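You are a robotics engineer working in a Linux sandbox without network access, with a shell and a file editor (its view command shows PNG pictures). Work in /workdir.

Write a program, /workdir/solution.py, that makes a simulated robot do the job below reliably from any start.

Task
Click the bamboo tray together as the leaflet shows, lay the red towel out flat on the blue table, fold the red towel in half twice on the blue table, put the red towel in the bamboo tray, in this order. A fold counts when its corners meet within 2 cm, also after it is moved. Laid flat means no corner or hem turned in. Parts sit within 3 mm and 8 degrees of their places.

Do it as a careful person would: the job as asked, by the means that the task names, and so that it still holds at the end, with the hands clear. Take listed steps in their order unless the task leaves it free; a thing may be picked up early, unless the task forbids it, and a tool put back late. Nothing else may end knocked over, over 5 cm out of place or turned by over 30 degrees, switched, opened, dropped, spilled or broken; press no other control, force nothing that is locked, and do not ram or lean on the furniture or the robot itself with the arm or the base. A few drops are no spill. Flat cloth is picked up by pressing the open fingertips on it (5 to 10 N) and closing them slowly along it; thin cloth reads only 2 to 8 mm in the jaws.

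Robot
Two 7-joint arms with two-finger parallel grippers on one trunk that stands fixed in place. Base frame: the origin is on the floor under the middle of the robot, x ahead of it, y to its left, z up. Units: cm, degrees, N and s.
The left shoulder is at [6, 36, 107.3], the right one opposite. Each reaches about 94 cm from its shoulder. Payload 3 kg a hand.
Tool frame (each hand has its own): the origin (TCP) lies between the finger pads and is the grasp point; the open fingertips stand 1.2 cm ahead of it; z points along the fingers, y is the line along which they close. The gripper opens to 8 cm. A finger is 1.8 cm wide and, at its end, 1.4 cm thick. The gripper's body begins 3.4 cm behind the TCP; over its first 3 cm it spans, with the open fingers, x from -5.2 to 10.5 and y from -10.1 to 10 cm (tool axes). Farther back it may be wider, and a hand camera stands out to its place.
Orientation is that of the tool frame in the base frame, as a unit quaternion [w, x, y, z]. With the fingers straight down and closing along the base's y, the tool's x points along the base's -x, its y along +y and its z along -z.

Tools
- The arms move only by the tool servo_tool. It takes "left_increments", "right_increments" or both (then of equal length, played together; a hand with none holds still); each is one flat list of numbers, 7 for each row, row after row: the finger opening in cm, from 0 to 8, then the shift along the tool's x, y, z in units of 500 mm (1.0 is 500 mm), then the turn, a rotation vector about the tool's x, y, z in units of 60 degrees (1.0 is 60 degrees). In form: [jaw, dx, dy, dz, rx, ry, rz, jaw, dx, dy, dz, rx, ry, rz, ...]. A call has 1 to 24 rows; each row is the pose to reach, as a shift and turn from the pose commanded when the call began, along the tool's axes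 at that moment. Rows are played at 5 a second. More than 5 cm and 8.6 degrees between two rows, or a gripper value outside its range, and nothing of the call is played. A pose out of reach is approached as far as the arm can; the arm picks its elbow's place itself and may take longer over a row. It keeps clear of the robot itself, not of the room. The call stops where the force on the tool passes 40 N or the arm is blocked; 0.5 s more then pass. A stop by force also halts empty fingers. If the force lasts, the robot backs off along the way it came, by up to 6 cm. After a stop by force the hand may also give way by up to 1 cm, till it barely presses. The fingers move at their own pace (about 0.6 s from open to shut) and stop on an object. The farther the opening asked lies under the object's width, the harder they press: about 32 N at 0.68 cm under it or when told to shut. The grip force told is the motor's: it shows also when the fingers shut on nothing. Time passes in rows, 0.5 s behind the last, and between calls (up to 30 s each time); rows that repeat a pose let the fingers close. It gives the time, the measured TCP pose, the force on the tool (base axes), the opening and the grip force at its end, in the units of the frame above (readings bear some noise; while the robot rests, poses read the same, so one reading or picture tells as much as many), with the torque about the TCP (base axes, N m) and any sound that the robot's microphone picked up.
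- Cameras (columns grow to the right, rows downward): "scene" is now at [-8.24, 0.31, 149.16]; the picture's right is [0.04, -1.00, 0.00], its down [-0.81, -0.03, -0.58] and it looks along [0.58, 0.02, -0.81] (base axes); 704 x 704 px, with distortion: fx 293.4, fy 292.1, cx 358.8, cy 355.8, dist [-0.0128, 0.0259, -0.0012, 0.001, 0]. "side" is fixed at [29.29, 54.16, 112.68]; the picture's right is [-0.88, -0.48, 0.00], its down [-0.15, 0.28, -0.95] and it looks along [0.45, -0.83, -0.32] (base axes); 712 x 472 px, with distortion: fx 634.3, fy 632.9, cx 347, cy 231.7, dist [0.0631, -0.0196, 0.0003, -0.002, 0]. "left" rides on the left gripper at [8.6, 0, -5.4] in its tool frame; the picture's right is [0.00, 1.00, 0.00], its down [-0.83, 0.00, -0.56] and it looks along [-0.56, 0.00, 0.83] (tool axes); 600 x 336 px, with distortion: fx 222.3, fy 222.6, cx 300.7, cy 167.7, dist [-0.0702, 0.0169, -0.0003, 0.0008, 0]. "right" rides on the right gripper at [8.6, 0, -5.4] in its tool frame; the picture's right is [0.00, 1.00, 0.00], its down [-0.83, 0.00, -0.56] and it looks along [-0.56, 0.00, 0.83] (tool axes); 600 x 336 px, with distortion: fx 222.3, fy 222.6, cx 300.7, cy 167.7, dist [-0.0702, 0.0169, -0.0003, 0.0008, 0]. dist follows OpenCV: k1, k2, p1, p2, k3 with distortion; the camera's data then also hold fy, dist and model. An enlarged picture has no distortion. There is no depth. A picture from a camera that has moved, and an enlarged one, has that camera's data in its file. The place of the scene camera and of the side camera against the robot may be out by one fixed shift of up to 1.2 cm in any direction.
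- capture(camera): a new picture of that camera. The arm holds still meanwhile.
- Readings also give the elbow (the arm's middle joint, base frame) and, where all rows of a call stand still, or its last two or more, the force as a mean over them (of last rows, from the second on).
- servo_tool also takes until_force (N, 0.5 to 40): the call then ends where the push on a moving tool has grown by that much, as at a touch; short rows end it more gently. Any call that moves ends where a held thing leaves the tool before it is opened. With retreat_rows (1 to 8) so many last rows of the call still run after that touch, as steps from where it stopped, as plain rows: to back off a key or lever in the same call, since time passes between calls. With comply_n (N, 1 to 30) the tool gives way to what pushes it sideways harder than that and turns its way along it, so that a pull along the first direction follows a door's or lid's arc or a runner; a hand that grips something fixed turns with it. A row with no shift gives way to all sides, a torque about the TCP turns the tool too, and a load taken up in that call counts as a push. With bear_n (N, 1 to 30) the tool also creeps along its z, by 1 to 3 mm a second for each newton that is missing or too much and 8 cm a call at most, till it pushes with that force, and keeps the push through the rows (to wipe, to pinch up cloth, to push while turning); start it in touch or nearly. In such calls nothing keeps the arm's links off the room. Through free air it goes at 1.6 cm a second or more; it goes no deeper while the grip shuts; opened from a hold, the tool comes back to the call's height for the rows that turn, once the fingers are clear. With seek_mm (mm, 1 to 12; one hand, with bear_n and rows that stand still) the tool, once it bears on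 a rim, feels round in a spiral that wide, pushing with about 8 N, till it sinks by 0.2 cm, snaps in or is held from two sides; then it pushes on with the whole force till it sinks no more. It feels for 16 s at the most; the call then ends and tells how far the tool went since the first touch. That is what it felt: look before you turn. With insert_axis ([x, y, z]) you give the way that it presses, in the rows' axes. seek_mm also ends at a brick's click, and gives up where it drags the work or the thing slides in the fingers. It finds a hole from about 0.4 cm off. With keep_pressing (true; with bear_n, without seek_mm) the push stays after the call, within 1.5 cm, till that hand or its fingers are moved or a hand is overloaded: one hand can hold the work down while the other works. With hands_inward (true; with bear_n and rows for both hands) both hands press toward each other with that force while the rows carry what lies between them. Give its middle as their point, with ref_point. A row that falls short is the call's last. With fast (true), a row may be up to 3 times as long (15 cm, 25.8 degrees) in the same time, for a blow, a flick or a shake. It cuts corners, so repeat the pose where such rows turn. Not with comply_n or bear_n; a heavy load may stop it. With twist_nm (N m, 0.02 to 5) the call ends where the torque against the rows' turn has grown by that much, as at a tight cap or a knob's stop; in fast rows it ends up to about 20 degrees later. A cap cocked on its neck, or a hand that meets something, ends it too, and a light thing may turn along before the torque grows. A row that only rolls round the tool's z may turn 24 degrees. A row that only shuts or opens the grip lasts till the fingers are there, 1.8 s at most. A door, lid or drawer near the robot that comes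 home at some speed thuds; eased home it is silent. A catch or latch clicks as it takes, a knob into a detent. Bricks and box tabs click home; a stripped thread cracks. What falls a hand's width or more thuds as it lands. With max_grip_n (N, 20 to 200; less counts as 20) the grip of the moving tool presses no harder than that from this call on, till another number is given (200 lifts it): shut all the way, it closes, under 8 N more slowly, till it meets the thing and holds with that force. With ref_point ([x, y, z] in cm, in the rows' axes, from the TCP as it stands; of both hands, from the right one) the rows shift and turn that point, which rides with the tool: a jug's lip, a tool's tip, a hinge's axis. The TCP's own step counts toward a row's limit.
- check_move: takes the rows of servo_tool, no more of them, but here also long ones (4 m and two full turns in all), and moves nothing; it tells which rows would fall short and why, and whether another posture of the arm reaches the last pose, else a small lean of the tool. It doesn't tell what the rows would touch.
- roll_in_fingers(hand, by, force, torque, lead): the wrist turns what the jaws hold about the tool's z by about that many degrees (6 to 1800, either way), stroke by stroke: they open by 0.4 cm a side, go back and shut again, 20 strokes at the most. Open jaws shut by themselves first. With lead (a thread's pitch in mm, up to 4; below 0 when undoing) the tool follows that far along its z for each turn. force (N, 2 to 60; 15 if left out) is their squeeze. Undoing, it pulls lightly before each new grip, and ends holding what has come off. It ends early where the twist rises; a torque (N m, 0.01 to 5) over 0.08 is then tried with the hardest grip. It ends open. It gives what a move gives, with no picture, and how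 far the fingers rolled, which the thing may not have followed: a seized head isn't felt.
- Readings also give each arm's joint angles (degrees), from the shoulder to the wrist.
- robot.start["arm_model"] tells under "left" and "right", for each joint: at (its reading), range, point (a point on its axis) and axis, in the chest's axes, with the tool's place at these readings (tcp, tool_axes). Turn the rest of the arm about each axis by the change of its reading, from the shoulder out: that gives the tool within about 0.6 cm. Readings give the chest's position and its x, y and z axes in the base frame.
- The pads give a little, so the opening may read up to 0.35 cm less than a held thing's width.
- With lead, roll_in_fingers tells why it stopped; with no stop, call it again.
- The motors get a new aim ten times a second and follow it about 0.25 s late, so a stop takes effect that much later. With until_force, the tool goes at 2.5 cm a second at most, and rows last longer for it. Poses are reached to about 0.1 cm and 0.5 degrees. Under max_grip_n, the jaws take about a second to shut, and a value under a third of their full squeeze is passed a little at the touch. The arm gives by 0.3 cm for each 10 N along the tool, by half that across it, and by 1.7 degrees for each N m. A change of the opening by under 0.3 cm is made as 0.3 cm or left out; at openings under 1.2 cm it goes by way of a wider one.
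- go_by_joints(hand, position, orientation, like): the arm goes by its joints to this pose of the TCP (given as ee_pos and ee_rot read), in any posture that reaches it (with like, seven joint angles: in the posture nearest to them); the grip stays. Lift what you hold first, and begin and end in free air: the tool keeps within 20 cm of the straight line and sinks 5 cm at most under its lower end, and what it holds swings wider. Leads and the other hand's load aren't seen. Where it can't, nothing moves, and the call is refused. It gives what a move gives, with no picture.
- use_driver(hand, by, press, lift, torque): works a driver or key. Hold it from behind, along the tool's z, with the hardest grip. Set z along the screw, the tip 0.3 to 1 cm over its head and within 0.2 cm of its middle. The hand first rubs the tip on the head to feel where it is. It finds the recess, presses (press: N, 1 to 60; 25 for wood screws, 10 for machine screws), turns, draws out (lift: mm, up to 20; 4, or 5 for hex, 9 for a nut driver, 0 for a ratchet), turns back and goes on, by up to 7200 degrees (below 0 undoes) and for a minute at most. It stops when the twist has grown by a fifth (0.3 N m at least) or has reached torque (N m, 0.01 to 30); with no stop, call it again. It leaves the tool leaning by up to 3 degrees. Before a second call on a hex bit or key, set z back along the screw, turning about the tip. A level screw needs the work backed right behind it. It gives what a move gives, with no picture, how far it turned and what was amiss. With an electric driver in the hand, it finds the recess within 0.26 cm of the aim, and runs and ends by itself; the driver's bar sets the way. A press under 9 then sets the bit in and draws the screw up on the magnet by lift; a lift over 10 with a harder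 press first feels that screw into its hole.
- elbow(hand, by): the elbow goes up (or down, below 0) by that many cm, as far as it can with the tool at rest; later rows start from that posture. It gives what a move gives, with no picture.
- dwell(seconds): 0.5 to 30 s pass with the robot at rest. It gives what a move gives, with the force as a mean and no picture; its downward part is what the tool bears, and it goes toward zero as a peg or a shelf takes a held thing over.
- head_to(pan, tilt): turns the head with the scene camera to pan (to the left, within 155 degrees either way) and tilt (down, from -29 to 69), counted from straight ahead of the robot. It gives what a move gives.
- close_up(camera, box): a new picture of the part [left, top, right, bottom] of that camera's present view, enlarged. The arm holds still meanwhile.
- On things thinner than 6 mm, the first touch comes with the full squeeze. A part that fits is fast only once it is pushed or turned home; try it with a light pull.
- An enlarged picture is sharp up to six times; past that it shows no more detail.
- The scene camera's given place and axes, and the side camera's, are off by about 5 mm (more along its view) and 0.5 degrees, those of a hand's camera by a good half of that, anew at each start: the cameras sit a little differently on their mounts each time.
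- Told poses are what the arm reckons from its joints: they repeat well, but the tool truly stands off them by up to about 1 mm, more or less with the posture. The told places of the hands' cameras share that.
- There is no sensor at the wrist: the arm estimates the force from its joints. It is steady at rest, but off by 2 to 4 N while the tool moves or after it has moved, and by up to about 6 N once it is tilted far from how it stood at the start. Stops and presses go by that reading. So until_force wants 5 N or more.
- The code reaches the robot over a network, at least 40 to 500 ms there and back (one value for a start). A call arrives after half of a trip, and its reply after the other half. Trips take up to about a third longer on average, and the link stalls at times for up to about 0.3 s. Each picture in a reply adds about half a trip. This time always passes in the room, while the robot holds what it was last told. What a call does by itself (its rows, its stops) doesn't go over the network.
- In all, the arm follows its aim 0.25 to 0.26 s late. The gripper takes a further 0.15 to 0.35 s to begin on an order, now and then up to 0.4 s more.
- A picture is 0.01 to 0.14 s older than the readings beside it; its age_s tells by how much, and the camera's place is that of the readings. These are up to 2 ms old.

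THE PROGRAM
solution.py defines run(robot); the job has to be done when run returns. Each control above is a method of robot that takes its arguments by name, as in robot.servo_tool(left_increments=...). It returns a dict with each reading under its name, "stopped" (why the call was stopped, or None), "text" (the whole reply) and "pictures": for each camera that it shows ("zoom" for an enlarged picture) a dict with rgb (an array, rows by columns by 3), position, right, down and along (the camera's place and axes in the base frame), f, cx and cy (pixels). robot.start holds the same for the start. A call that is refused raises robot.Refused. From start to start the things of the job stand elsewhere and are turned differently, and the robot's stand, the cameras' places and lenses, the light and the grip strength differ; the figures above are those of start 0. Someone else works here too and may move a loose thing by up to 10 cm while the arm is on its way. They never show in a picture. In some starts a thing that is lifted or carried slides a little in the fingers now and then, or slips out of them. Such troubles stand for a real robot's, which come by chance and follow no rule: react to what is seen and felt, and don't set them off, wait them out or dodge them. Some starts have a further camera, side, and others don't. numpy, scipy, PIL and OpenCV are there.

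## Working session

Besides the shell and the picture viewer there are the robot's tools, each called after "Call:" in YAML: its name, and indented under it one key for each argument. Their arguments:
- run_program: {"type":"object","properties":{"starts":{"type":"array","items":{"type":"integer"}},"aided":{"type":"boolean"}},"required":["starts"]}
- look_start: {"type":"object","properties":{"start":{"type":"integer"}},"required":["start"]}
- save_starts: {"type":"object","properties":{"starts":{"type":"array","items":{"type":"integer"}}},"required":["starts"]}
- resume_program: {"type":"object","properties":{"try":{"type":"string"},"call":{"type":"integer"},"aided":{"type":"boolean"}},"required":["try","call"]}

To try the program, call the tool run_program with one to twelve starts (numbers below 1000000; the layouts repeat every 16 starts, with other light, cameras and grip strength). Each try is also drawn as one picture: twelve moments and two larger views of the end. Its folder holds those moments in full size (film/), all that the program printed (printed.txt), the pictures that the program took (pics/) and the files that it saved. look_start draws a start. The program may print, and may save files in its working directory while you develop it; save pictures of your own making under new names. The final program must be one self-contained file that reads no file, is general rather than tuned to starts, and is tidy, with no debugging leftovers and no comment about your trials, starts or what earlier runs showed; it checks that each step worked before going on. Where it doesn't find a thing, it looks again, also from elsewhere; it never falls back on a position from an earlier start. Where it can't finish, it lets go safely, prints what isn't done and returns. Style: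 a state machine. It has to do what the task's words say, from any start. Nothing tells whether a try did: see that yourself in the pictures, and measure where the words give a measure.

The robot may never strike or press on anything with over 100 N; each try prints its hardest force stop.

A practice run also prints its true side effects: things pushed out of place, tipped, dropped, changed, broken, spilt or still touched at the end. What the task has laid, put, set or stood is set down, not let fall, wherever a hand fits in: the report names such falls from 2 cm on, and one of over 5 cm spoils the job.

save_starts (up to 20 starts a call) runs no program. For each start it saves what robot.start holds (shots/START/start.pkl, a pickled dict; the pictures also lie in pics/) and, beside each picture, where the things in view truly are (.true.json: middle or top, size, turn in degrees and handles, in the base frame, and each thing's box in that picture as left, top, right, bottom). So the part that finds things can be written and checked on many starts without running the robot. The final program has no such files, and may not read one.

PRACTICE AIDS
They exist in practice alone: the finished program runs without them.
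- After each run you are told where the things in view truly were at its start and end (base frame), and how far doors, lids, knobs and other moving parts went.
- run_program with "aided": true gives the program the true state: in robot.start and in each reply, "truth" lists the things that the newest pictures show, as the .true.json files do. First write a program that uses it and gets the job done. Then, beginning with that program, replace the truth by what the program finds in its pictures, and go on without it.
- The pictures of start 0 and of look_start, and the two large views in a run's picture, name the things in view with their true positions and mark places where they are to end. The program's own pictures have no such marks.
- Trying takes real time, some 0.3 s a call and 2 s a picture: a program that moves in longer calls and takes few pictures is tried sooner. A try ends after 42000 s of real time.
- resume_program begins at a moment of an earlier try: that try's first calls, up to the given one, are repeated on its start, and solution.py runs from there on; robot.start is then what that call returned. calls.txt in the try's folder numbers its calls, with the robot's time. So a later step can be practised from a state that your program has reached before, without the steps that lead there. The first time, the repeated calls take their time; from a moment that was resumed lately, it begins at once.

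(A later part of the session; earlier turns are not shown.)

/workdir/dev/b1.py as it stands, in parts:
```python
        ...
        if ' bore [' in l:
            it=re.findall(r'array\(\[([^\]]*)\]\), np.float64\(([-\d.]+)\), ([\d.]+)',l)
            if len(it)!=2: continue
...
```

Call:
run_program:
  starts: [388,394,398,389,391,397]
  aided: true

```text
start 388: the program ran to its end; ended at 79 s after 42 calls; force stops 0; side effects: tt rail1 is still touched; picture: runs/044_start388/film.png
truly, at the start (base frame, cm): bamboo tray middle [60.2, -40.1, 75.7], turned 30.0 degrees; back board middle [67.3, -5.2, 76.6], turned -83.0 degrees; name block middle [72.2, -3.0, 76.1], turned -103.0 degrees; black side rail middle [46.3, -0.1, 74.8], turned -93.0 degrees; black side rail middle [57.2, -9.5, 74.8], turned 180.0 degrees; red towel middle [59.0, 20.1, 75.9], its own corners [[49.6, 30.2, 76.2], [51.1, 10.4, 74.1], [70.0, 12.7, 74.5], [70.1, 26.8, 74.1]], 23% lying open; blue table top [71.5, 0.0, 74.0], turned -90.0 degrees; bamboo tray top [60.2, -40.1, 74.6], turned 30.0 degrees; leaflet middle [92.3, 0.7, 87.3], turned -95.0 degrees
truly, at the end (base frame, cm): bamboo tray middle [60.2, -40.1, 75.7], turned 30.0 degrees; back board middle [67.3, -5.2, 76.6], turned -83.0 degrees; name block middle [72.2, -3.0, 76.1], turned -103.0 degrees; black side rail middle [46.3, -0.1, 74.8], turned -93.0 degrees; black side rail middle [56.7, -9.7, 84.2], turned 179.0 degrees; red towel middle [59.0, 20.1, 75.9], its own corners [[49.6, 30.2, 76.2], [51.1, 10.4, 74.1], [70.0, 12.7, 74.5], [70.1, 26.8, 74.1]], 23% lying open; blue table top [71.5, 0.0, 74.0], turned -90.0 degrees; bamboo tray top [60.2, -40.1, 74.6], turned 30.0 degrees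; leaflet middle [92.3, 0.7, 87.3], turned -95.0 degrees

start 394: the program ran to its end; ended at 196 s after 93 calls; force stops 0; side effects: none; picture: runs/044_start394/film.png
truly, at the start (base frame, cm): bamboo tray middle [61.8, -47.8, 75.7], turned 172.0 degrees; back board middle [72.8, -8.7, 76.6], turned -81.0 degrees; name block middle [80.6, -15.3, 76.1], turned 27.0 degrees; black side rail middle [53.4, -20.7, 74.8], turned -115.0 degrees; black side rail middle [58.3, -5.4, 74.8], turned 95.0 degrees; red towel middle [64.0, 10.1, 75.9], its own corners [[54.6, 20.2, 76.2], [56.1, 0.4, 74.1], [75.0, 2.7, 74.5], [75.1, 16.8, 74.1]], 23% lying open; bamboo tray top [61.8, -47.8, 74.6], turned 172.0 degrees
truly, at the end (base frame, cm): bamboo tray middle [61.8, -47.8, 75.7], turned 172.0 degrees; back board middle [72.8, -8.7, 76.6], turned -81.0 degrees; name block middle [80.6, -15.3, 76.1], turned 27.0 degrees; black side rail middle [53.4, -20.7, 74.8], turned -115.0 degrees; black side rail middle [58.5, -2.6, 74.8], turned 82.0 degrees; red towel middle [64.0, 10.1, 75.9], its own corners [[54.6, 20.2, 76.2], [56.1, 0.4, 74.1], [75.0, 2.7, 74.5], [75.1, 16.8, 74.1]], 23% lying open; bamboo tray top [61.8, -47.8, 74.6], turned 172.0 degrees; leaflet middle [96.5, -12.2, 87.3], turned -92.0 degrees

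start 398: the program ran to its end; ended at 105 s after 59 calls; force stops 0; side effects: tt rail1 is still touched; picture: runs/044_start398/film.png
truly, at the start (base frame, cm): bamboo tray middle [75.2, -42.1, 75.7], turned 173.0 degrees; back board middle [83.8, -10.7, 76.6], turned -94.0 degrees; name block middle [72.6, -15.4, 76.1], turned 92.0 degrees; black side rail middle [58.5, -4.8, 74.8], turned 95.0 degrees; black side rail middle [61.2, -18.7, 74.8], turned -97.0 degrees; red towel middle [66.2, 19.3, 74.1], its own corners [[42.5, 3.4, 69.2], [71.2, -10.8, 74.1], [92.2, 34.5, 74.1], [59.8, 49.0, 74.1]], 100% lying open; blue table top [81.5, -5.0, 74.0], turned -90.0 degrees; bamboo tray top [75.2, -42.1, 74.6], turned 173.0 degrees
truly, at the end (base frame, cm): bamboo tray middle [75.2, -42.1, 75.7], turned 173.0 degrees; back board middle [83.8, -10.7, 76.6], turned -94.0 degrees; name block middle [72.6, -15.4, 76.1], turned 92.0 degrees; black side rail middle [58.5, -4.8, 74.8], turned 95.0 degrees; black side rail middle [52.4, -18.1, 83.9], turned 3.0 degrees; red towel middle [66.2, 19.3, 74.1], its own corners [[42.5, 3.4, 69.2], [71.2, -10.8, 74.1], [92.2, 34.5, 74.1], [59.8, 49.0, 74.1]], 100% lying open; blue table top [81.5, -5.0, 74.0], turned -90.0 degrees; bamboo tray top [75.2, -42.1, 74.6], turned 173.0 degrees; leaflet middle [99.9, -0.9, 87.3], turned -91.0 degrees

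start 389: the program ran to its end; ended at 151 s after 74 calls; force stops 0; side effects: tt rail1 is still touched; picture: runs/044_start389/film.png
truly, at the start (base frame, cm): bamboo tray middle [57.3, -37.8, 75.7], turned 75.0 degrees; back board middle [73.8, -6.5, 76.6], turned -96.0 degrees; name block middle [67.5, -9.2, 76.1], turned -56.0 degrees; black side rail middle [49.1, -0.9, 74.8], turned -136.0 degrees; black side rail middle [54.3, -14.7, 74.8], turned 115.0 degrees; red towel middle [57.6, 24.1, 74.1], its own corners [[47.7, -5.0, 75.8], [81.3, 4.8, 75.2], [67.5, 52.6, 74.1], [33.5, 42.5, 73.8]], 100% lying open; blue table top [71.5, 0.0, 74.0], turned -90.0 degrees; bamboo tray top [57.3, -37.8, 74.6], turned 75.0 degrees; leaflet middle [91.1, 0.7, 87.3], turned -85.0 degrees
truly, at the end (base frame, cm): bamboo tray middle [57.3, -37.8, 75.7], turned 75.0 degrees; back board middle [73.8, -6.5, 76.6], turned -96.0 degrees; name block middle [67.5, -9.2, 76.1], turned -56.0 degrees; black side rail middle [49.1, -0.9, 74.8], turned -136.0 degrees; black side rail middle [54.7, -15.6, 83.8], turned 136.0 degrees; red towel middle [57.5, 36.0, 74.1], its own corners [[47.5, 6.5, 74.1], [80.6, 16.5, 75.8], [67.5, 64.5, 74.1], [33.4, 54.4, 73.7]], 100% lying open; blue table top [71.5, 0.0, 74.0], turned -90.0 degrees; bamboo tray top [57.3, -37.8, 74.6], turned 75.0 degrees; leaflet middle [91.1, 0.7, 87.3], turned -85.0 degrees

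start 391: the program ran to its end; ended at 105 s after 48 calls; force stops 0; side effects: tt rail0 is still touched; picture: runs/044_start391/film.png
truly, at the start (base frame, cm): bamboo tray middle [56.5, -39.9, 75.7], turned 6.0 degrees; back board middle [71.9, -5.4, 76.6], turned -70.0 degrees; name block middle [62.8, -3.0, 76.1], turned 10.0 degrees; black side rail middle [57.9, -12.3, 74.8], turned -43.0 degrees; black side rail middle [48.9, 0.1, 74.8], turned -88.0 degrees; red towel middle [59.0, 15.1, 75.9], its own corners [[49.6, 25.2, 76.2], [51.1, 5.4, 74.1], [70.0, 7.7, 74.5], [70.1, 21.8, 74.1]], 23% lying open; blue table top [71.5, -5.0, 74.0], turned -90.0 degrees; bamboo tray top [56.5, -39.9, 74.6], turned 6.0 degrees
truly, at the end (base frame, cm): bamboo tray middle [56.5, -39.9, 75.7], turned 6.0 degrees; back board middle [71.9, -5.2, 76.6], turned -71.0 degrees; name block middle [62.8, -3.0, 76.1], turned 10.0 degrees; black side rail middle [56.4, -10.6, 84.9], turned -45.0 degrees; black side rail middle [48.9, 0.1, 74.8], turned -88.0 degrees; red towel middle [59.0, 15.1, 75.9], its own corners [[49.6, 25.2, 76.2], [51.1, 5.4, 74.1], [70.0, 7.7, 74.5], [70.1, 21.8, 74.1]], 23% lying open; blue table top [71.5, -5.0, 74.0], turned -90.0 degrees; bamboo tray top [56.5, -39.9, 74.6], turned 6.0 degrees; leaflet middle [89.6, -12.5, 87.3], turned -82.0 degrees

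start 397: the program ran to its end; ended at 139 s after 73 calls; force stops 0; side effects: tt rail1 is still touched; picture: runs/044_start397/film.png
truly, at the start (base frame, cm): bamboo tray middle [68.3, -33.5, 75.7], turned -17.0 degrees; back board middle [77.5, -0.6, 76.6], turned -86.0 degrees; name block middle [74.1, 3.6, 76.1], turned 92.0 degrees; black side rail middle [56.3, 10.6, 74.8], turned -84.0 degrees; black side rail middle [56.9, -6.3, 74.8], turned -111.0 degrees; red towel middle [64.0, 25.1, 75.9], its own corners [[54.6, 35.2, 76.2], [56.1, 15.4, 74.1], [75.0, 17.8, 74.5], [75.1, 31.8, 74.1]], 23% lying open; blue table top [76.5, 5.0, 74.0], turned -90.0 degrees; bamboo tray top [68.3, -33.5, 74.6], turned -17.0 degrees
truly, at the end (base frame, cm): bamboo tray middle [68.3, -33.5, 75.7], turned -17.0 degrees; back board middle [77.5, -0.6, 76.6], turned -86.0 degrees; name block middle [74.1, 3.6, 76.1], turned 92.0 degrees; black side rail middle [56.3, 10.6, 74.8], turned -84.0 degrees; black side rail middle [53.6, -13.3, 83.4], turned 99.0 degrees; red towel middle [64.0, 25.1, 75.9], its own corners [[54.6, 35.2, 76.2], [56.1, 15.4, 74.1], [75.0, 17.8, 74.5], [75.1, 31.8, 74.1]], 23% lying open; blue table top [76.5, 5.0, 74.0], turned -90.0 degrees; bamboo tray top [68.3, -33.5, 74.6], turned -17.0 degrees; leaflet middle [90.5, 8.6, 87.3], turned -91.0 degrees
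```

```bash
cd /workdir && for s in 398 397 389 391 388; do echo "## $s"; awk '/flip cost/{p=1} p' runs/044_start$s/log.txt | grep -v -E "tray in view|joints|grasp|true" | sed 's/array//g; s/np.float64//g' | cut -c1-140 | head -26; done;  echo "## 394"; awk '/flip cost/{p=1} p' runs/044_start394/log.txt | grep -v -E "tray in view|joints|grasp|true" | sed 's/array//g; s/np.float64//g' | cut -c1-140 | head -44
```

```text
## 398
  35.3 flip cost 0.90
  46.3 post 1.52
  52.4 == find_parts
  55.0   seen 11 rail 1.18 [ 59.15 -17.67  74.  ] False 
  55.0   seen 11 rail 0.69 [58.34 -6.83 75.  ] True 
  55.0 == pick
  63.3   close 12 0.89 [-1.6   0.53  2.55] 
  63.3   near 12 ((0.81), ([ 60.67, -18.37,  74.  ]), np.False_, '')
  71.2   gripped 0.00 22.70 [ 0.3 -0.1  1.5]
  72.4 == topple
  80.6   foot 1.61
  85.0 == find_again
  92.3   near 14 ((1.22), ([ 60.82, -16.24,  75.  ]), np.True_, 'err [-0.02  0.07 -0.03] yaw 0.2 tilt 94/94.0')
  92.3 == pick
  97.4   close 15 1.26 [-0.02 -0.    0.01] err [-0.04  0.07 -0.09] yaw 0.1 tilt 94/94.0
 103.5   gripped 1.15 29.20 [-0.8  1.1  1.5]
 104.9 reached stand_up
## 397
  38.4 flip cost 1.19
  49.3 post 1.50
  55.8 == find_parts
  65.1   seen 11 rail 1.18 [55.89 12.36 75.  ] True err [-0.21  0.07 -0.06] yaw 0.4 tilt 94/94.0
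  65.1   seen 11 rail 1.00 [56.27 -5.84 74.  ] False err [0.88 0.6  0.05] yaw -0.2 tilt 180/0.0
  65.1 == pick
  75.5   close 12 0.91 [-0.62 -0.1  -0.07] err [0.25 0.49 0.05] yaw -0.2 tilt 180/0.0
  75.5   near 12 ((0.87), ([56.88, -5.97, 74.  ]), np.False_, 'err [0.26 0.49 0.05] yaw -0.2 tilt 180/0.0')
  82.8   gripped 0.00 28.90 [ 0.3 -0.9  0.2]
  84.1 == topple
  92.0   foot 1.61
  96.4 == find_again
 104.1   near 14 ((1.29), ([57.8 , -4.06, 75.  ]), np.True_, 'err [ 0.14  0.07 -0.04] yaw -0.4 tilt 94/94.0')
 104.1 == pick
 109.0   close 15 1.26 [-0.08  0.    0.  ] err [ 0.06  0.07 -0.02] yaw -0.4 tilt 94/94.0
 115.2   gripped 1.12 40.30 [2.4 0.  0.3]
 116.7      ! {} ['stopped in row 4 (right hand): the held thing left the tool; the commanded pose is now the measured one'] [] 
 116.7 TROUBLE what the hand held has slipped out of it
 116.7 == recover
 116.7 == find_again
 126.2   near 17 ((1.09), ([ 53.53, -13.47,  75.  ]), np.True_, 'err [-0.04  0.06 -0.15] yaw 0.1 tilt 94/94.0')
 126.2 == pick
 131.1   close 18 1.20 [ 0.02 -0.   -0.  ] err [-0.02  0.06 -0.18] yaw 0.1 tilt 94/94.0
 137.2   gripped 1.12 39.90 [1.9 1.1 0.5]
 138.7 reached stand_up
## 389
  40.9 flip cost -0.74
  52.0 post 1.50
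  59.4 == find_parts
  64.8   seen 11 rail 0.81 [ 57.75 -17.26  75.  ] True err [-1.9  -0.89 -0.95] yaw -0.3 tilt 180/94.0
  64.8   seen 11 rail 0.75 [ 58.15 -22.18  74.  ] False err [-4.87  5.61  0.05] yaw -39.0 tilt 180/0.0
  64.8   seen 13 rail 0.81 [ 52.68 -14.9   74.  ] False err [-1.72  1.53  0.05] yaw 2.4 tilt 180/0.0
  64.8   seen 13 rail 0.83 [ 57.41 -21.96  74.  ] False err [-4.08  5.6   0.05] yaw -38.9 tilt 180/0.0
  64.8 == draw_towel_aside
  64.8   towel 15 1.02 [49.11 34.48 49.66 34.39] [5.94 3.38 3.31 3.  ] 1.24
  83.4     down [((0.19), (4.5))] 
  87.1     bore [(([58.22, 60.44, 74.2 ]), (6.4), 1.25)]
  88.2 == find_parts
  90.4   seen 17 rail 1.42 [50.54  0.53 75.  ] True err [-0.04  0.06 -0.28] yaw -0.3 tilt 94/94.0
  90.4   seen 17 rail 0.81 [ 57.74 -17.26  75.  ] True err [-1.89 -0.89 -0.95] yaw -0.2 tilt 180/94.0
  90.4 == pick
 101.1   close 18 0.66 [ 1.28 -0.02 -0.02] err [-0.6  -0.91 -1.17] yaw 0.0 tilt 180/94.0
 101.1   near 18 ((0.89), ([ 55.  , -14.33,  74.  ]), np.False_, 'err [0.57 1.03 0.05] yaw 0.3 tilt 180/0.0')
 101.1 == pick
 105.8   close 19 0.90 [-0.66  0.03  0.07] err [-0.09  1.06  0.05] yaw 0.4 tilt 180/0.0
 105.8   near 19 ((0.88), ([ 54.54, -14.49,  74.  ]), np.False_, 'err [0.09 1.06 0.05] yaw 0.6 tilt 180/0.0')
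 113.4   gripped 0.00 33.50 [ 3.1 -0.3 -0.2]
 114.7 == topple
 123.4   foot 1.40
 128.1 == find_again
 136.4   near 21 ((1.05), ([ 53.6 , -12.42,  75.  ]), np.True_, 'err [ 0.11  0.06 -0.23] yaw -0.3 tilt 94/94.0') ((0.62), ([ 59.83, -22.16, 
 136.4 == pick
## 391
  42.9 flip cost -1.74
  52.8 post 1.49
  60.2 == find_parts
  68.2   seen 11 rail 1.20 [49.02  1.86 75.  ] True 
  68.2   seen 11 rail 1.00 [ 59.99 -13.2   75.  ] True 
  68.2 == pick
  78.7   close 12 0.54 [ 0.76 -0.02  0.01] 
  78.7   near 12 ((0.69), ([ 57.28, -10.89,  74.  ]), np.False_, '')
  78.7 == find_parts
  83.8   seen 14 rail 1.20 [49.02  1.86 75.  ] True 
  83.8   seen 14 rail 1.00 [ 59.98 -13.22  75.  ] True 
  83.8 == pick
  93.9   close 15 0.57 [ 0.21 -0.01  0.06] 
  93.9   near 15 ((0.65), ([ 56.99, -11.72,  74.  ]), np.False_, '')
 102.7   gripped 1.33 30.10 [0.5 0.2 0.6]
 104.4 reached stand_up
## 388
  35.9 flip cost -1.36
  45.8 post 1.51
  52.0 == find_parts
  60.7   seen 11 rail 1.39 [46.59  1.68 75.  ] True err [ 0.19  0.07 -0.06] yaw 0.1 tilt 94/94.0
  60.7   seen 11 rail 1.22 [61.21 -9.75 75.  ] True err [ 0.1  -0.91 -1.2 ] yaw -0.9 tilt 180/94.0
  60.7 == pick
  70.8   close 12 0.75 [-0.62 -0.01 -0.01] err [-0.51 -0.92 -1.33] yaw -0.8 tilt 180/94.0
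  70.8   near 12 ((0.73), ([61.35, -9.13, 75.  ]), np.True_, 'err [-0.52 -0.92 -1.34] yaw -0.8 tilt 180/94.0')
  77.5   gripped 1.32 28.50 [-0.4  0.2  7.7]
  78.9 reached stand_up
## 394
  41.1 flip cost -3.53
  50.9 post 1.52
  58.4 == find_parts
  61.2   seen 11 rail 1.24 [ 54.09 -18.96  75.  ] True err [-0.13  0.07 -0.13] yaw -0.5 tilt 94/94.0
  61.2   seen 11 rail 1.13 [57.7  -5.97 74.  ] False err [-0.87  0.4   0.05] yaw -0.5 tilt 180/0.0
  61.2 == pick
  72.5   close 12 0.88 [ 0.63 -1.02  3.36] err [-0.27 -0.61  0.05] yaw 2.9 tilt 180/0.0
  72.5   near 12 ((0.76), ([58.45, -6.58, 74.  ]), np.False_, 'err [-0.18 -0.26  0.05] yaw 1.4 tilt 180/0.0')
  80.2   gripped 0.00 23.10 [-2.2 -1.8  1.3]
  81.9 == topple
  90.5   foot 1.34
  91.7      ! {'until_force': 14} ['stopped in row 3 (right hand): the held thing left the tool; the commanded pose is now the measured one'
  91.7 TROUBLE what the hand held has slipped out of it
  91.7 == recover
  91.7 == find_again
 101.4   near 14 ((1.08), ([57.7, -5.8, 74. ]), np.False_, '')
 101.4 == pick
 107.4   close 15 0.90 [-0.42  0.69 -1.05] 
 107.4   near 15 ((0.81), ([58.03, -6.28, 74.  ]), np.False_, '')
 107.4 == shove
 114.7   shoved [58.06 -6.52 77.5 ] [-3.76  1.37  0.  ] [58.17 -6.57 76.91] [-1.9 -0.7  0.4]
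 115.8 == find_again
 126.3   near 17 ((1.18), ([57.52, -5.65, 74.  ]), np.False_, '')
 126.3 == pick
 132.5   close 18 0.91 [-0.6   0.77 -0.44] 
 132.5   near 18 ((0.8), ([58.  , -6.27, 74.  ]), np.False_, '')
 140.6   gripped 0.00 23.20 [-1.4  0.   0.8]
 142.0 == topple
 150.6   foot 1.50
 155.4 == find_again
 169.9   near 20 ((1.33), ([57.74, -6.54, 74.  ]), np.False_, 'err [ 0.47 -0.02  0.05] yaw 0.6 tilt 180/0.0')
 169.9 == pick
 176.1   close 21 0.86 [-0.32  0.65  3.65] err [0.18 0.62 0.05] yaw 4.3 tilt 180/0.0
 176.1   near 21 ((0.82), ([57.96, -7.17, 74.  ]), np.False_, 'err [-0.23 -0.57  0.05] yaw 4.9 tilt 180/0.0')
 184.2   gripped 0.00 20.90 [-1.6 -0.1  1.4]
 185.7 == topple
 194.3   foot 1.41
 195.7      ! {'until_force': 14} ['stopped in row 4 (right hand): the held thing left the tool; the commanded pose is now the measured one'
 195.7 TROUBLE what the hand held has slipped out of it
 195.7 == recover
 195.7 reached find_again
```

```bash
cd /workdir; ls; wc -l src/*.py; ls runs | tail -15
```

```text
dev
pics
runs
shots
solution.py
src
src_022
src_024
src_027
src_030
src_032
src_033
src_035
src_038
src_039
src_040
start0
    99 src/a_geo.py
   108 src/b_shapes.py
   212 src/c_view.py
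   149 src/d_find.py
   220 src/e_arms.py
    39 src/f_eyes.py
   141 src/g_place.py
   410 src/h_assembly.py
   648 src/i_towel.py
    61 src/z_job.py
  2087 total
040_start397
040_start398
040_start399
041_start392
042_start296
042_start376
042_start392
043_start376
043_start392
044_start388
044_start389
044_start391
044_start394
044_start397
044_start398
```

```bash
cd /workdir; cat src/h_assembly.py
```

```text
# ---------------------------------------------------------------- putting the tray together

def top_grip(kind, along=0.0):
    """The tool in the frame of a standing part that it holds from above."""
    return hand_at((along, 0, SHAPES[kind].high[2] - 0.5), 0)


class Assembly(Workplace):
    """The states that click the parts into the tray. The right hand does the work, the left helps."""

    fumbled = None              # where the next part lay when the fingers last failed to take it
    bared = 0                   # how often the towel was drawn off a part
    mirages = ()                # places where a close look showed no part after all

    @property
    def kind(self):
        """The part of the leaflet's next step."""
        return next(kind for k, (kind, _) in enumerate(SITES) if k not in self.seated)

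    def open_table(self, points):
        """Which points lie on the bare table within the right hand's reach."""
        return self.bare(points, 1) & (np.linalg.norm((points - shoulder("right"))[..., :2], axis=-1) < 94)

    def parts_in(self, view, inside):
        """The loose parts that a view shows on the table, or inside the tray, as (score, kind, pose)."""
        if inside:
            kinds = [self.kind]
            where = spot(self.tray), TOP + FLOOR, lambda points: in_tray(self.tray, points)
        else:
            kinds = sorted((kind for k, (kind, _) in enumerate(SITES) if k not in self.seated), key="block".__eq__)
            where = spot(self.table) + 30 * X, TOP, self.open_table
        found, known = [], self.seated_parts()
        for kind in kinds:
            pose, score = find_part(view, kind, *where, self.tray, known)
            if score > 0.6 and (kind == self.kind or score < 1): log("  seen", view.n, kind, score, *(() if pose is None else (spot(pose), is_lying(pose), versus(view, kind, pose))))  #DEV
            if score > 0.7:
                red = sample(view.colour("towel"), view.project(carry(pose, SHAPES[kind].core))).mean()
                if red > 0.03: log("  red", red)  #DEV
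                doubt = 0.25 * sum(np.linalg.norm(middle_of(kind, pose) - point) < 3 for point in self.mirages)
                doubt += 1 - view.shows(view.project(carry(pose, SHAPES[kind].points))).mean()
                found.append((score * (red < 0.12 + 0.08 * self.bared) - doubt, kind, pose))
                known = known + [(SHAPES[kind], pose)]
        return found

    def part_near(self, view, point):
        """The next part's pose and score in a view of the right hand: on the table, in the tray or at its site."""
        kind, tray = self.kind, self.tray
        known = [self.own_hand(), *self.seated_parts(), *((SHAPES[other], at) for other, at in self.loose[1:])]
        found = [find_part(view, kind, point, floor, lambda p: region(p) & (np.linalg.norm(p - point, axis=-1) < 20), tray, known)
                 for floor, region in ((TOP, self.open_table), (TOP + FLOOR, lambda p: in_tray(tray, p, -2)))]
        colour = part_colour(view, kind, point, tray)
        found += [search(view, SHAPES[kind], [tray @ site], cells((-0.4, 0.5), (-0.4, 0.5), 0.2), colour, 0.2, 1, known)
                  for k, (other, site) in enumerate(SITES) if other == kind and k not in self.seated
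                  if sample(colour, view.project(carry(tray @ site, SHAPES[kind].core))).mean() > 0.6]
        log("  near", view.n, *((round(s, 2), spot(p), is_lying(p), versus(view, kind, p)) for p, s in found if s > 0.4))  #DEV
        return max(found, key=lambda item: item[1])

    def find_again(self):
        """Look from above for the part that was last under the right hand."""
        point = spot(self.arms.pose("right")) * [1, 1, 0] + TOP * Z
        self.arms.park(jaw=8.0)
        self.follow_tray()
        self.arms.travel({"right": looking_at(point, 33, 180, 22)})
        pose, score = self.part_near(self.eyes.hand("right"), point)
        if score < 0.6:
            return self.find_parts
        self.loose[0] = self.kind, pose
        return self.pick

    def looks_for_parts(self):
        """Ever wider looks for the parts; each gives what it shows and the score that ends the search."""
        (x, y, _), front, middle = spot(self.tray), self.front, self.table[1, 3]
        yield self.parts_in(self.eyes.scene((front, front + 48), (middle - 36, middle + 26)), False), SURE
        yield self.parts_in(self.eyes.scene((x - 20, x + 20), (y - 20, y + 20)), True), SURE
        for aside in (-36, 36):
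            yield self.parts_in(self.eyes.scene((front, front + 60), (middle + aside - 32, middle + aside + 32)), False), 1.1
        for heading in (270, 200) if self.kind != "rail" else ():
            self.arms.travel({"right": looking_at((front + 26, middle - 6, TOP), 38, heading, 0)})
            yield self.parts_in(self.eyes.hand("right"), False), 1.15

    def find_parts(self):
        """Find the next part; if it shows nowhere, the towel may lie on it."""
        self.arms.park(jaw=8.0)
        self.follow_tray()
        seen, best = [], 0
        for found, enough in self.looks_for_parts():
            seen = sorted(seen + found, key=lambda item: (item[1] != self.kind, -item[0]))
            best = max([score for score, kind, _ in seen if kind == self.kind], default=0)
            if best > enough:
                break
        self.loose = []
        for _, kind, pose in seen:
            if all(np.linalg.norm(middle_of(kind, pose) - middle_of(*other)) > 2.5 for other in self.loose):
                self.loose.append((kind, pose))
        needed = SURE if self.kind == "rail" and self.bared < 2 else 0.8
        return self.draw_tray_near if best > needed else self.draw_towel_aside

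    def draw_tray_near(self):
        """Slide the tray toward the robot if its far side is out of easy reach."""
        def effort(tray):
            return max(min(strain("right", tray @ site @ flip @ top_grip(kind)) for flip in (np.eye(4), HALF_TURN))
                       for k, (kind, site) in enumerate(SITES) if k not in self.seated)

        log("  effort", effort(self.tray))  #DEV
        if effort(self.tray) > 0.05 and not in_tray(self.tray, spot(self.loose[0][1])):
            options = [(3 * effort(tray) + 0.02 * np.linalg.norm(way), tray)
                       for way in cells((-20, 0), (-6, 7), 2.0) for tray in [shift(*way) @ self.tray]
                       if on_table(self.table, carry(tray, TRAY_BODY.corners), 1).all()]
            for cost, tray in sorted(options, key=lambda item: item[0]):
                if cost < 3 * effort(self.tray) and self.way_is_clear(tray):
                    log("  slide", spot(self.tray), spot(tray), effort(tray))  #DEV
                    self.slide_tray(tray)
                    break
        return self.pick

    def plan_grasp(self, pose, lift=0.0):
        """The best way to take the next part: the tool's pose, the opening, the part's pose in the tool, the room."""
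        kind, lying, others = self.kind, is_lying(pose), self.obstacles()
        shape, middle, heading = SHAPES[kind], middle_of(kind, pose), bearing(pose[:3, 0])
        openings = [{"rail": 3.6, "board": 7.2, "block": 6.2}[kind]] if lying else [3.6, 2.4]
        height = middle[2] - shape.high[1] + TIP + 0.15 + lift if lying else pose[2, 3] + shape.high[2] - 0.5
        tilts = (0, 8, -8) if kind == "rail" else (0,) if lying else (0, 8, -8, 16, -16, 24, -24, 32, -32)
        hands, options = {opening: hand_shape(opening) for opening in openings}, []
        for flip, along, lean, tilt, opening in itertools.product(
                (0, 180), (0, 1.2, -1.2, 2.4, -2.4), (0, 10, -10, 20, -20), tilts, openings):
            if lying and (along < 0 or lean < 0):
                continue
            corner = 0.9 * abs(np.sin(np.radians(lean))) + lying * (opening / 2 + 1.4) * abs(np.sin(np.radians(tilt)))
            square = hand_at((*middle[:2], height + corner), heading + flip) @ shift(along, 0, 0)
            tool = square @ turn(X, tilt) @ turn(Y, -lean)
            cost = strain("right", tool) + abs(along) / shape.high[0] + abs(lean) / 50 + abs(tilt) / (30 - 20 * lying)
            cost += abs(winding("right", tool)) / 2000 + (openings[0] - opening) / 2
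            options.append((cost, tool, opening, inverse(square @ turn(Y, -lean)) @ pose))
        least, best = np.inf, None
        for cost, tool, opening, held in sorted(options, key=lambda item: item[0]):
            if cost >= least:
                break
            room = min(gap(hands[opening], tool, others), carry(tool, hands[opening].prisms[0].corners)[:, 2].min() - TOP)
            cost += 2 * max(0, 1.2 - room) + 5 * max(0, 0.3 - room)
            if cost < least:
                least, best = cost, (tool, opening, held, room)
        log("  grasp", least, "room", best[3], best[1], spot(best[0]), slant(best[0]), winding("right", best[0]))  #DEV
        return best

    def pick(self):
        """Look at the next part from close by, take it and lift it."""
        arms, (kind, pose) = self.arms, self.loose[0]
        tool, opening, _, _ = self.plan_grasp(pose)
        aside = tool[:3, 1] * np.sign(tool[:3, 1] @ (shoulder("right") - spot(tool))) * [1, 1, 0]
        arms.travel({"right": shift(*(4.5 * aside + 9 * Z)) @ tool}, jaw=max(opening, 3.6))
        view = self.eyes.hand("right")
        hidden = [self.own_hand()] + [(SHAPES[other], at) for other, at in self.loose[1:]]
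        pose, score = search(view, SHAPES[kind], [slid(pose, (0, 0, yaw)) for yaw in range(-12, 13, 3)],
                             cells((-2, 2.1), (-2, 2.1), 0.25), part_colour(view, kind, spot(pose), self.tray), 0.25, 2, hidden)
        log("  close", view.n, score, difference(self.loose[0][1], pose)[[0, 1, 5]], versus(view, kind, pose))  #DEV
        if score < SURE:
            other, merit = self.part_near(view, spot(pose))
            if merit > max(0.75, score + 0.2):
                self.loose[0] = kind, other
                return self.pick
            if score < 0.55:
                self.mirages += (middle_of(*self.loose[0]),)
                return self.find_parts
        self.loose[0] = kind, pose
        on_it, around = (sample(view.colour("towel"), view.project(points)).mean() for points in
                         (carry(pose, SHAPES[kind].core), middle_of(kind, pose) + cells((-5, 5), (-5, 5), 0.5, -0.6)))
        if self.bared < 2 and (on_it > 0.08 or around > 0.1 and score < 0.8):
            return self.draw_towel_aside
        tool, opening, held, room = self.plan_grasp(pose, 0.35 * (around > 0.03))
        if room < 0.15 or self.fumbled is not None and np.linalg.norm(middle_of(kind, pose) - self.fumbled) < 2:
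            return self.shove
        self.fumbled = middle_of(kind, pose)
        above = tool @ shift(0, 0, -5)
        arms.travel({"right": above}, height=above[2, 3] + 4, step=4.5, jaw=opening)
        if not arms.move("right", tool, step=1.5, until_force=10):
            raise Trouble(f"the fingers do not get down round the {kind}")
        arms.grip(["right"], 0)
        across = {"rail": 1.0}.get(kind, SHAPES[kind].high[2]) if is_lying(pose) else 1.3
        log("  gripped", arms.width("right"), arms.reading["right_finger_force"], arms.force("right"))  #DEV
        width = arms.width("right")
        if abs(width - across) > 0.35:
            arms.grip(["right"], opening)
            if kind == "rail" and width < 0.6 and not is_lying(pose):
                return self.topple
            raise Trouble(f"the {kind} is not squarely in the fingers")
        self.held, self.fumbled = held, None
        arms.move("right", raised(tool, 2.5), raised(shift(*(aside * 1.5)) @ tool, 9), step=3)
        self.check_hold()
        return self.stand_up if is_lying(pose) else self.align

    def shove(self):
        """Press on a part that is hard to take, and slide it to where the fingers have room round it."""
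        arms, (kind, pose), others = self.arms, self.loose[0], self.obstacles()
        top = np.r_[middle_of(kind, pose)[:2], carry(pose, SHAPES[kind].points)[:, 2].max()]
        open_hand, shut_hand = hand_shape(6), hand_shape(0)
        inward = toward(bearing(shoulder("right") - top))
        start = max((tips_at(top, bearing(pose[:3, 0]) + quarter, lean * inward)
                     for quarter in range(0, 360, 90) for lean in (0, 12, 24, 36)),
                    key=lambda tool: (min(1, gap(shut_hand, tool, others)) - strain("right", tool)
                                      - np.linalg.norm(slant(tool)) / 100))

        def merit(way):
            grasps = [tips_at(top + way - 1.1 * Z, bearing(pose[:3, 0]) + flip) for flip in (0, 180)]
            return (max(min(1.5, gap(open_hand, tool, others)) - strain("right", tool) for tool in grasps)
                    + sum(min(1.5, gap(SHAPES[kind], shift(*(way * share)) @ pose, others)) for share in (0.3, 0.65, 1))
                    - 9 * (not on_table(self.table, top + way, 5)) - np.linalg.norm(way) / 30)

        way = max((far * toward(angle) for far in (4, 7, 11) for angle in range(0, 360, 20)), key=merit)
        self.fumbled = None
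        arms.travel({"right": raised(start, 5)}, height=top[2] + 9, step=4.5, jaw=0)
        if not arms.move("right", raised(start, -0.6), step=0.5, until_force=6):
            touch = arms.pose("right")
            arms.play({"right": [(0, shift(*(way * share)) @ touch) for share in np.r_[0, 0, np.linspace(0, 1, 12)]]}, bear_n=6)
        log("  shoved", top, way, tips(arms.pose("right")), arms.force("right"))  #DEV
        arms.rise(["right"], 8)
        return self.find_again

    def topple(self):
        """A rail that seems to stand but has no bar on top rests on its back: take a foot and roll it onto its side."""
        arms, pose, others, hand = self.arms, self.loose[0][1], self.obstacles(), hand_shape(7)
        upright, rolled = min(([pose @ hand_at((along, 0, 2.9), heading, lean) for lean in (0, -45)]
                               for along in (-6, 6) for heading in (90, 270)),
                              key=lambda tools: sum(strain("right", tool) + 3 * max(0, 1 - gap(hand, tool, others)) for tool in tools))
        arms.travel({"right": raised(upright, 5)}, height=TOP + 12, step=4.5, jaw=7.0)
        if arms.move("right", upright, step=1.5, until_force=10):
            arms.grip(["right"], 0)
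            log("  foot", arms.width("right"))  #DEV
            if arms.width("right") > 1:
                arms.move("right", rolled, until_force=14)
            arms.grip(["right"], 5.0)
        self.fumbled = None
        arms.rise(["right"], 10)
        return self.find_again

    def check_hold(self):
        if self.arms.width("right") < 0.6:
            raise Trouble(f"the {self.kind} has slipped out of the fingers")

    def stand_up(self):
        """Turn a lying part upright: the left hand takes its end and rolls it, the right takes it anew."""
        arms, kind = self.arms, self.kind
        shape = SHAPES[kind]
        way = np.sign(self.held[0, 0])                       # the part's x along the tool's x, or against it
        level = hand_at((min(self.front + 19, 61), -6, TOP + 17), -75)
        flat = motion(np.r_[0, 0, 0, 0, np.degrees(np.arcsin(way * self.held[2, 0])), 0])
        arms.travel({"right": raised(level @ flat, -7)}, height=TOP + 10, step=4.5)
        arms.move("right", level @ flat, rest=1)
        part = arms.pose("right") @ self.held @ (np.eye(4) if way > 0 else HALF_TURN)
        reach = shape.high[0] - 1.1
        hold = shift(-reach, 0, 2.7 if kind == "rail" else shape.middle[2]) @ turn(Y, 90) @ HALF_TURN
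        roll = -90 * np.sign(part[:3, 2] @ np.cross(level[:3, 0], Z))
        lying = part @ shift(*shape.middle) @ turn(X, -4 * np.sign(part[2, 1]) * (kind == "rail")) @ shift(*-shape.middle)
        left = lying @ hold
        ready = turn(left[:3, 2], roll) @ left
        ready = placed(ready, spot(left) - 12 * left[:3, 2])
        arms.travel({"left": hand_at(spot(ready) + [0, 12, 8], 180)}, jaw=5.8 if kind == "rail" else 4.5)
        if not (arms.move("left", ready, step=9) and arms.move("left", left @ shift(0, 0, -5), step=9, rest=1)
                and arms.move("left", left, step=2.5, rest=1, until_force=14)):
            raise Trouble("the left hand does not reach the part")
        arms.grip(["left"], 0)
        log("  left holds", arms.width("left"), arms.force("left"), arms.force("right"))  #DEV
        if abs(arms.width("left") - 1.3) > 0.35:
            raise Trouble(f"the left hand has missed the {kind}")
        arms.grip(["right"], 8.0)
        self.held = None
        upright = placed(ready, spot(left))
        right = upright @ inverse(hold) @ top_grip(kind, max(0, 4.5 - reach))
        arms.move("right", raised(right, 4))
        arms.move("left", upright, step=9, rest=1)
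        arms.move("right", right, jaw=4.0, step=1.5, rest=1)
        arms.grip(["right"], 0)
        log("  right holds", arms.width("right"), arms.force("left"), arms.force("right"))  #DEV
        if abs(arms.width("right") - 1.3) > 0.35:
            raise Trouble(f"the right hand has missed the {kind}")
        self.held = inverse(arms.pose("right")) @ arms.pose("left") @ inverse(hold)
        arms.grip(["left"], 4.5)
        arms.move("left", upright @ shift(0, 0, -10), hand_at(spot(ready) + [0, 12, 8], 180), step=9)
        return self.align

    def held_in(self, view):
        """The held part's pose in the tool as the hand's camera shows it; it may have slid in the fingers."""
        tool, hidden, fits = self.arms.pose("right"), [self.own_hand()], []
        for along, pitch in itertools.product((0, 0.3, -0.3, 0.9, -0.9), (0, 8, -8)):
            def held(n):
                return motion([along + n[0], n[1], n[2], 0, pitch + n[3], 0]) @ self.held

            numbers, (share,) = fit(lambda n: [(view, view.camera, SHAPES[self.kind], tool @ held(n), hidden)],
                                    np.array([0.5, 0.1, 0.4, 3] if pitch else [0.5, 0.1, 0.1, 0.25]), (14, 6, 3, 2))
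            fits.append((share - 0.02 * abs(along) - 0.12 * bool(pitch), held(numbers)))
        share, held = max(fits, key=lambda item: item[0])
        log("  held", view.n, share, difference(np.eye(4), held @ inverse(self.held))[[0, 1, 2, 4]], "before", versus(view, self.kind, tool @ self.held), "after", versus(view, self.kind, tool @ held))  #DEV
        pickle.dump((view.n, self.kind, self.held, self.tray), open("held.pkl", "ab"))  #DEV
        if share < 0.4:
            raise Trouble(f"the {self.kind} sits askew in the fingers")
        return held

    def align(self):
        """Carry the held part to its place, and see from high and from low how the tray and the part stand."""
        arms, kind = self.arms, self.kind

        def cost(item):
            tool = self.tray @ item[1] @ inverse(self.held)
            crowded = max(0, 1 - gap(hand_shape(2), tool, self.surroundings(self.loose[1:])))
            unwinding = abs(winding("right", tool) - winding("right", arms.pose("right")))
            return strain("right", tool) + 3 * crowded + unwinding / 900

        def look(aside, height):
            inward = unit((spot(self.tray) - spot(self.tray @ site)) * [1, 1, 0])
            goal = placed(self.tray @ site, spot(self.tray @ site) * [1, 1, 0] + aside * inward + (TOP + RIM + height) * Z)
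            arms.travel({"right": goal @ inverse(self.held)}, height=TOP + 13, step=4.5)
            self.check_hold()
            return self.eyes.hand("right")

        def hidden():
            return [self.own_hand(), (SHAPES[kind], arms.pose("right") @ self.held), *self.seated_parts()]

        self.site = min(((k, site @ flip) for k, (other, site) in enumerate(SITES) for flip in (np.eye(4), HALF_TURN)
                         if other == kind and k not in self.seated), key=cost)
        site = self.site[1]
        self.tray = self.tray_in(look(10, 12), hidden())
        view = look(4, 3.5)
        self.held = self.held_in(view)
        numbers, (share,) = fit(lambda n: [(view, view.camera, TRAY_WITH_PINS, slid(self.tray, n), hidden())],
                                np.array([0.2, 0.2, 0.5]), (6, 4, 2.5, 2))
        self.tray = slid(self.tray, numbers)
        log("  low", share, numbers, versus(view, "tray", self.tray))  #DEV
        return self.insert if share > 0.4 else self.align

    def enter_slot(self, site):
        """Dip one corner into the slot, bring it up against its side and its end, and swing the rest in after it."""
        arms, length, grip = self.arms, SHAPES[self.kind].high[0], inverse(self.held)
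        end = np.sign(grip[0, 3] + 0.5 * grip[0, 0])
        side = np.sign(site[:3, 1] @ (shoulder("right") - spot(site)))

        def dipped(depth, back, aside, roll, rise=0.8):
            """The tool's pose with the leading corner that deep and that far from its place."""
            corner = np.array([end * length, side * 0.6, 0])
            return (site @ shift(*(corner + [-end * back, -side * aside, RIM - FLOOR - depth]))
                    @ turn(Y, end * np.degrees(rise / length)) @ turn(X, -side * roll) @ shift(*-corner) @ grip)

        arms.move("right", dipped(-1.5, 0.7, 0.3, 10), dipped(-0.4, 0.7, 0.3, 10), step=2, rest=2)
        arms.move("right", dipped(0.27, 0.7, 0.3, 10), dipped(0.3, 0.7, 0.3, 10), dipped(0.42, 0.7, -0.2, 10),
                  *(dipped(0.7 - roll / 40, 0.7, -0.15, roll) for roll in (8, 6, 4, 2, 0)),
                  dipped(0.7, -0.2, -0.05, 0), step=0.17)
        log("  slid", difference(dipped(0.7, -0.2, -0.05, 0), arms.pose("right")), arms.force("right"))  #DEV
        arms.move("right", *(dipped(0.7, max(-0.5, 0.6 * rise - 0.68), -0.05, 0, rise) for rise in np.linspace(0.7, 0, 8)),
                  dipped(1.6, -0.45, -0.05, 0, 0), step=0.2, until_force=12)
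        log("  swung", difference(dipped(1.6, -0.1, -0.05, 0, 0), arms.pose("right")), arms.force("right"))  #DEV
        arms.play({"right": [(0, arms.pose("right"))] * 5}, bear_n=12)

    def enter_pins(self, site):
        """Lower the rail's feet onto the pins, feeling round if they land on top, and press till it clicks."""
        arms, home, clicks = self.arms, site @ inverse(self.held), self.arms.clicks
        arms.move("right", raised(home, 2.5), raised(home, 1.5), step=2, rest=2)
        arms.move("right", raised(home, 0.55), step=0.2, until_force=5)
        log("  eased", difference(home, arms.pose("right")), arms.force("right"))  #DEV
        if arms.pose("right")[2, 3] > home[2, 3] + 0.68:
            arms.play({"right": [(0, arms.pose("right"))] * 3}, bear_n=10, seek_mm=3, insert_axis=(-home[2, :3]).tolist())
            log("  sought", difference(home, arms.pose("right")), arms.force("right"), extra(arms.reading))  #DEV
        for force in (12, 22, 30):
            if arms.clicks == clicks and arms.pose("right")[2, 3] < home[2, 3] + 0.75:
                arms.play({"right": [(0, arms.pose("right"))] * 6}, bear_n=force)
                log("  pressed", force, difference(home, arms.pose("right")), arms.force("right"))  #DEV
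        if arms.clicks == clicks and arms.pose("right")[2, 3] < home[2, 3] + 0.4:
            arms.move("right", raised(arms.pose("right"), -1.6), step=0.08)
            log("  forced", difference(home, arms.pose("right")), arms.force("right"))  #DEV
        if arms.clicks == clicks:
            raise Trouble("the rail has not clicked home")

    def insert(self):
        """Put the held part in, check that it is home and let go of it."""
        arms, kind = self.arms, self.kind
        index, site = self.site[0], self.tray @ self.site[1]
        if kind == "rail":
            self.enter_pins(site)
        else:
            self.enter_slot(site)
            log("  home", difference(site @ inverse(self.held), arms.pose("right")), arms.force("right"))  #DEV
            if abs(difference(site, arms.pose("right") @ self.held)[2]) > 0.35:
                raise Trouble(f"the {kind} has not gone down into its slot")
        arms.grip(["right"], 4.0)
        self.held = None
        self.seated.append(index)
        self.loose = []
        arms.rise(["right"], 8)
        view = self.eyes.hand("right")  #DEV
        pickle.dump((view.n, kind, site, self.tray), open("seat.pkl", "ab"))  #DEV
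        log("  seated", view.n, versus(view, kind, site), versus(view, "tray", self.tray))  #DEV
        return self.carry_on

    def put_part_down(self):
        """Set a part that a hand still holds down in the tray, or under the left hand on the table."""
        arms = self.arms
        holding = [hand for hand in HANDS if arms.jaw[hand] == 0 and arms.width(hand) > 0.6]
        if "right" in holding and self.held is not None:
            if arms.pose("left")[2, 2] > -0.5:
                arms.grip(["left"], 5.0)
                arms.move("left", arms.pose("left") @ shift(0, 0, -12))
            arms.move("right", raised(arms.pose("right"), 4), step=1)
            if arms.width("right") > 0.6 and arms.reading["stopped"] is None:
                heading = wrap(bearing(self.tray[:3, 0]), 200, 180)
                arms.travel({"right": hand_at(spot(self.tray) + 9 * Z, heading)}, height=TOP + 14, step=4.5)
            holding = ["right"]
        for hand in holding[::-1]:
            arms.move(hand, placed(arms.pose(hand), [*spot(arms.pose(hand))[:2], TOP + 1.5]), step=0.5, until_force=6)
            arms.grip([hand], min(8.0, arms.width(hand) + 2.5))
            arms.move(hand, arms.pose(hand) @ shift(0, 0, -6), step=2)
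        self.held = None
```

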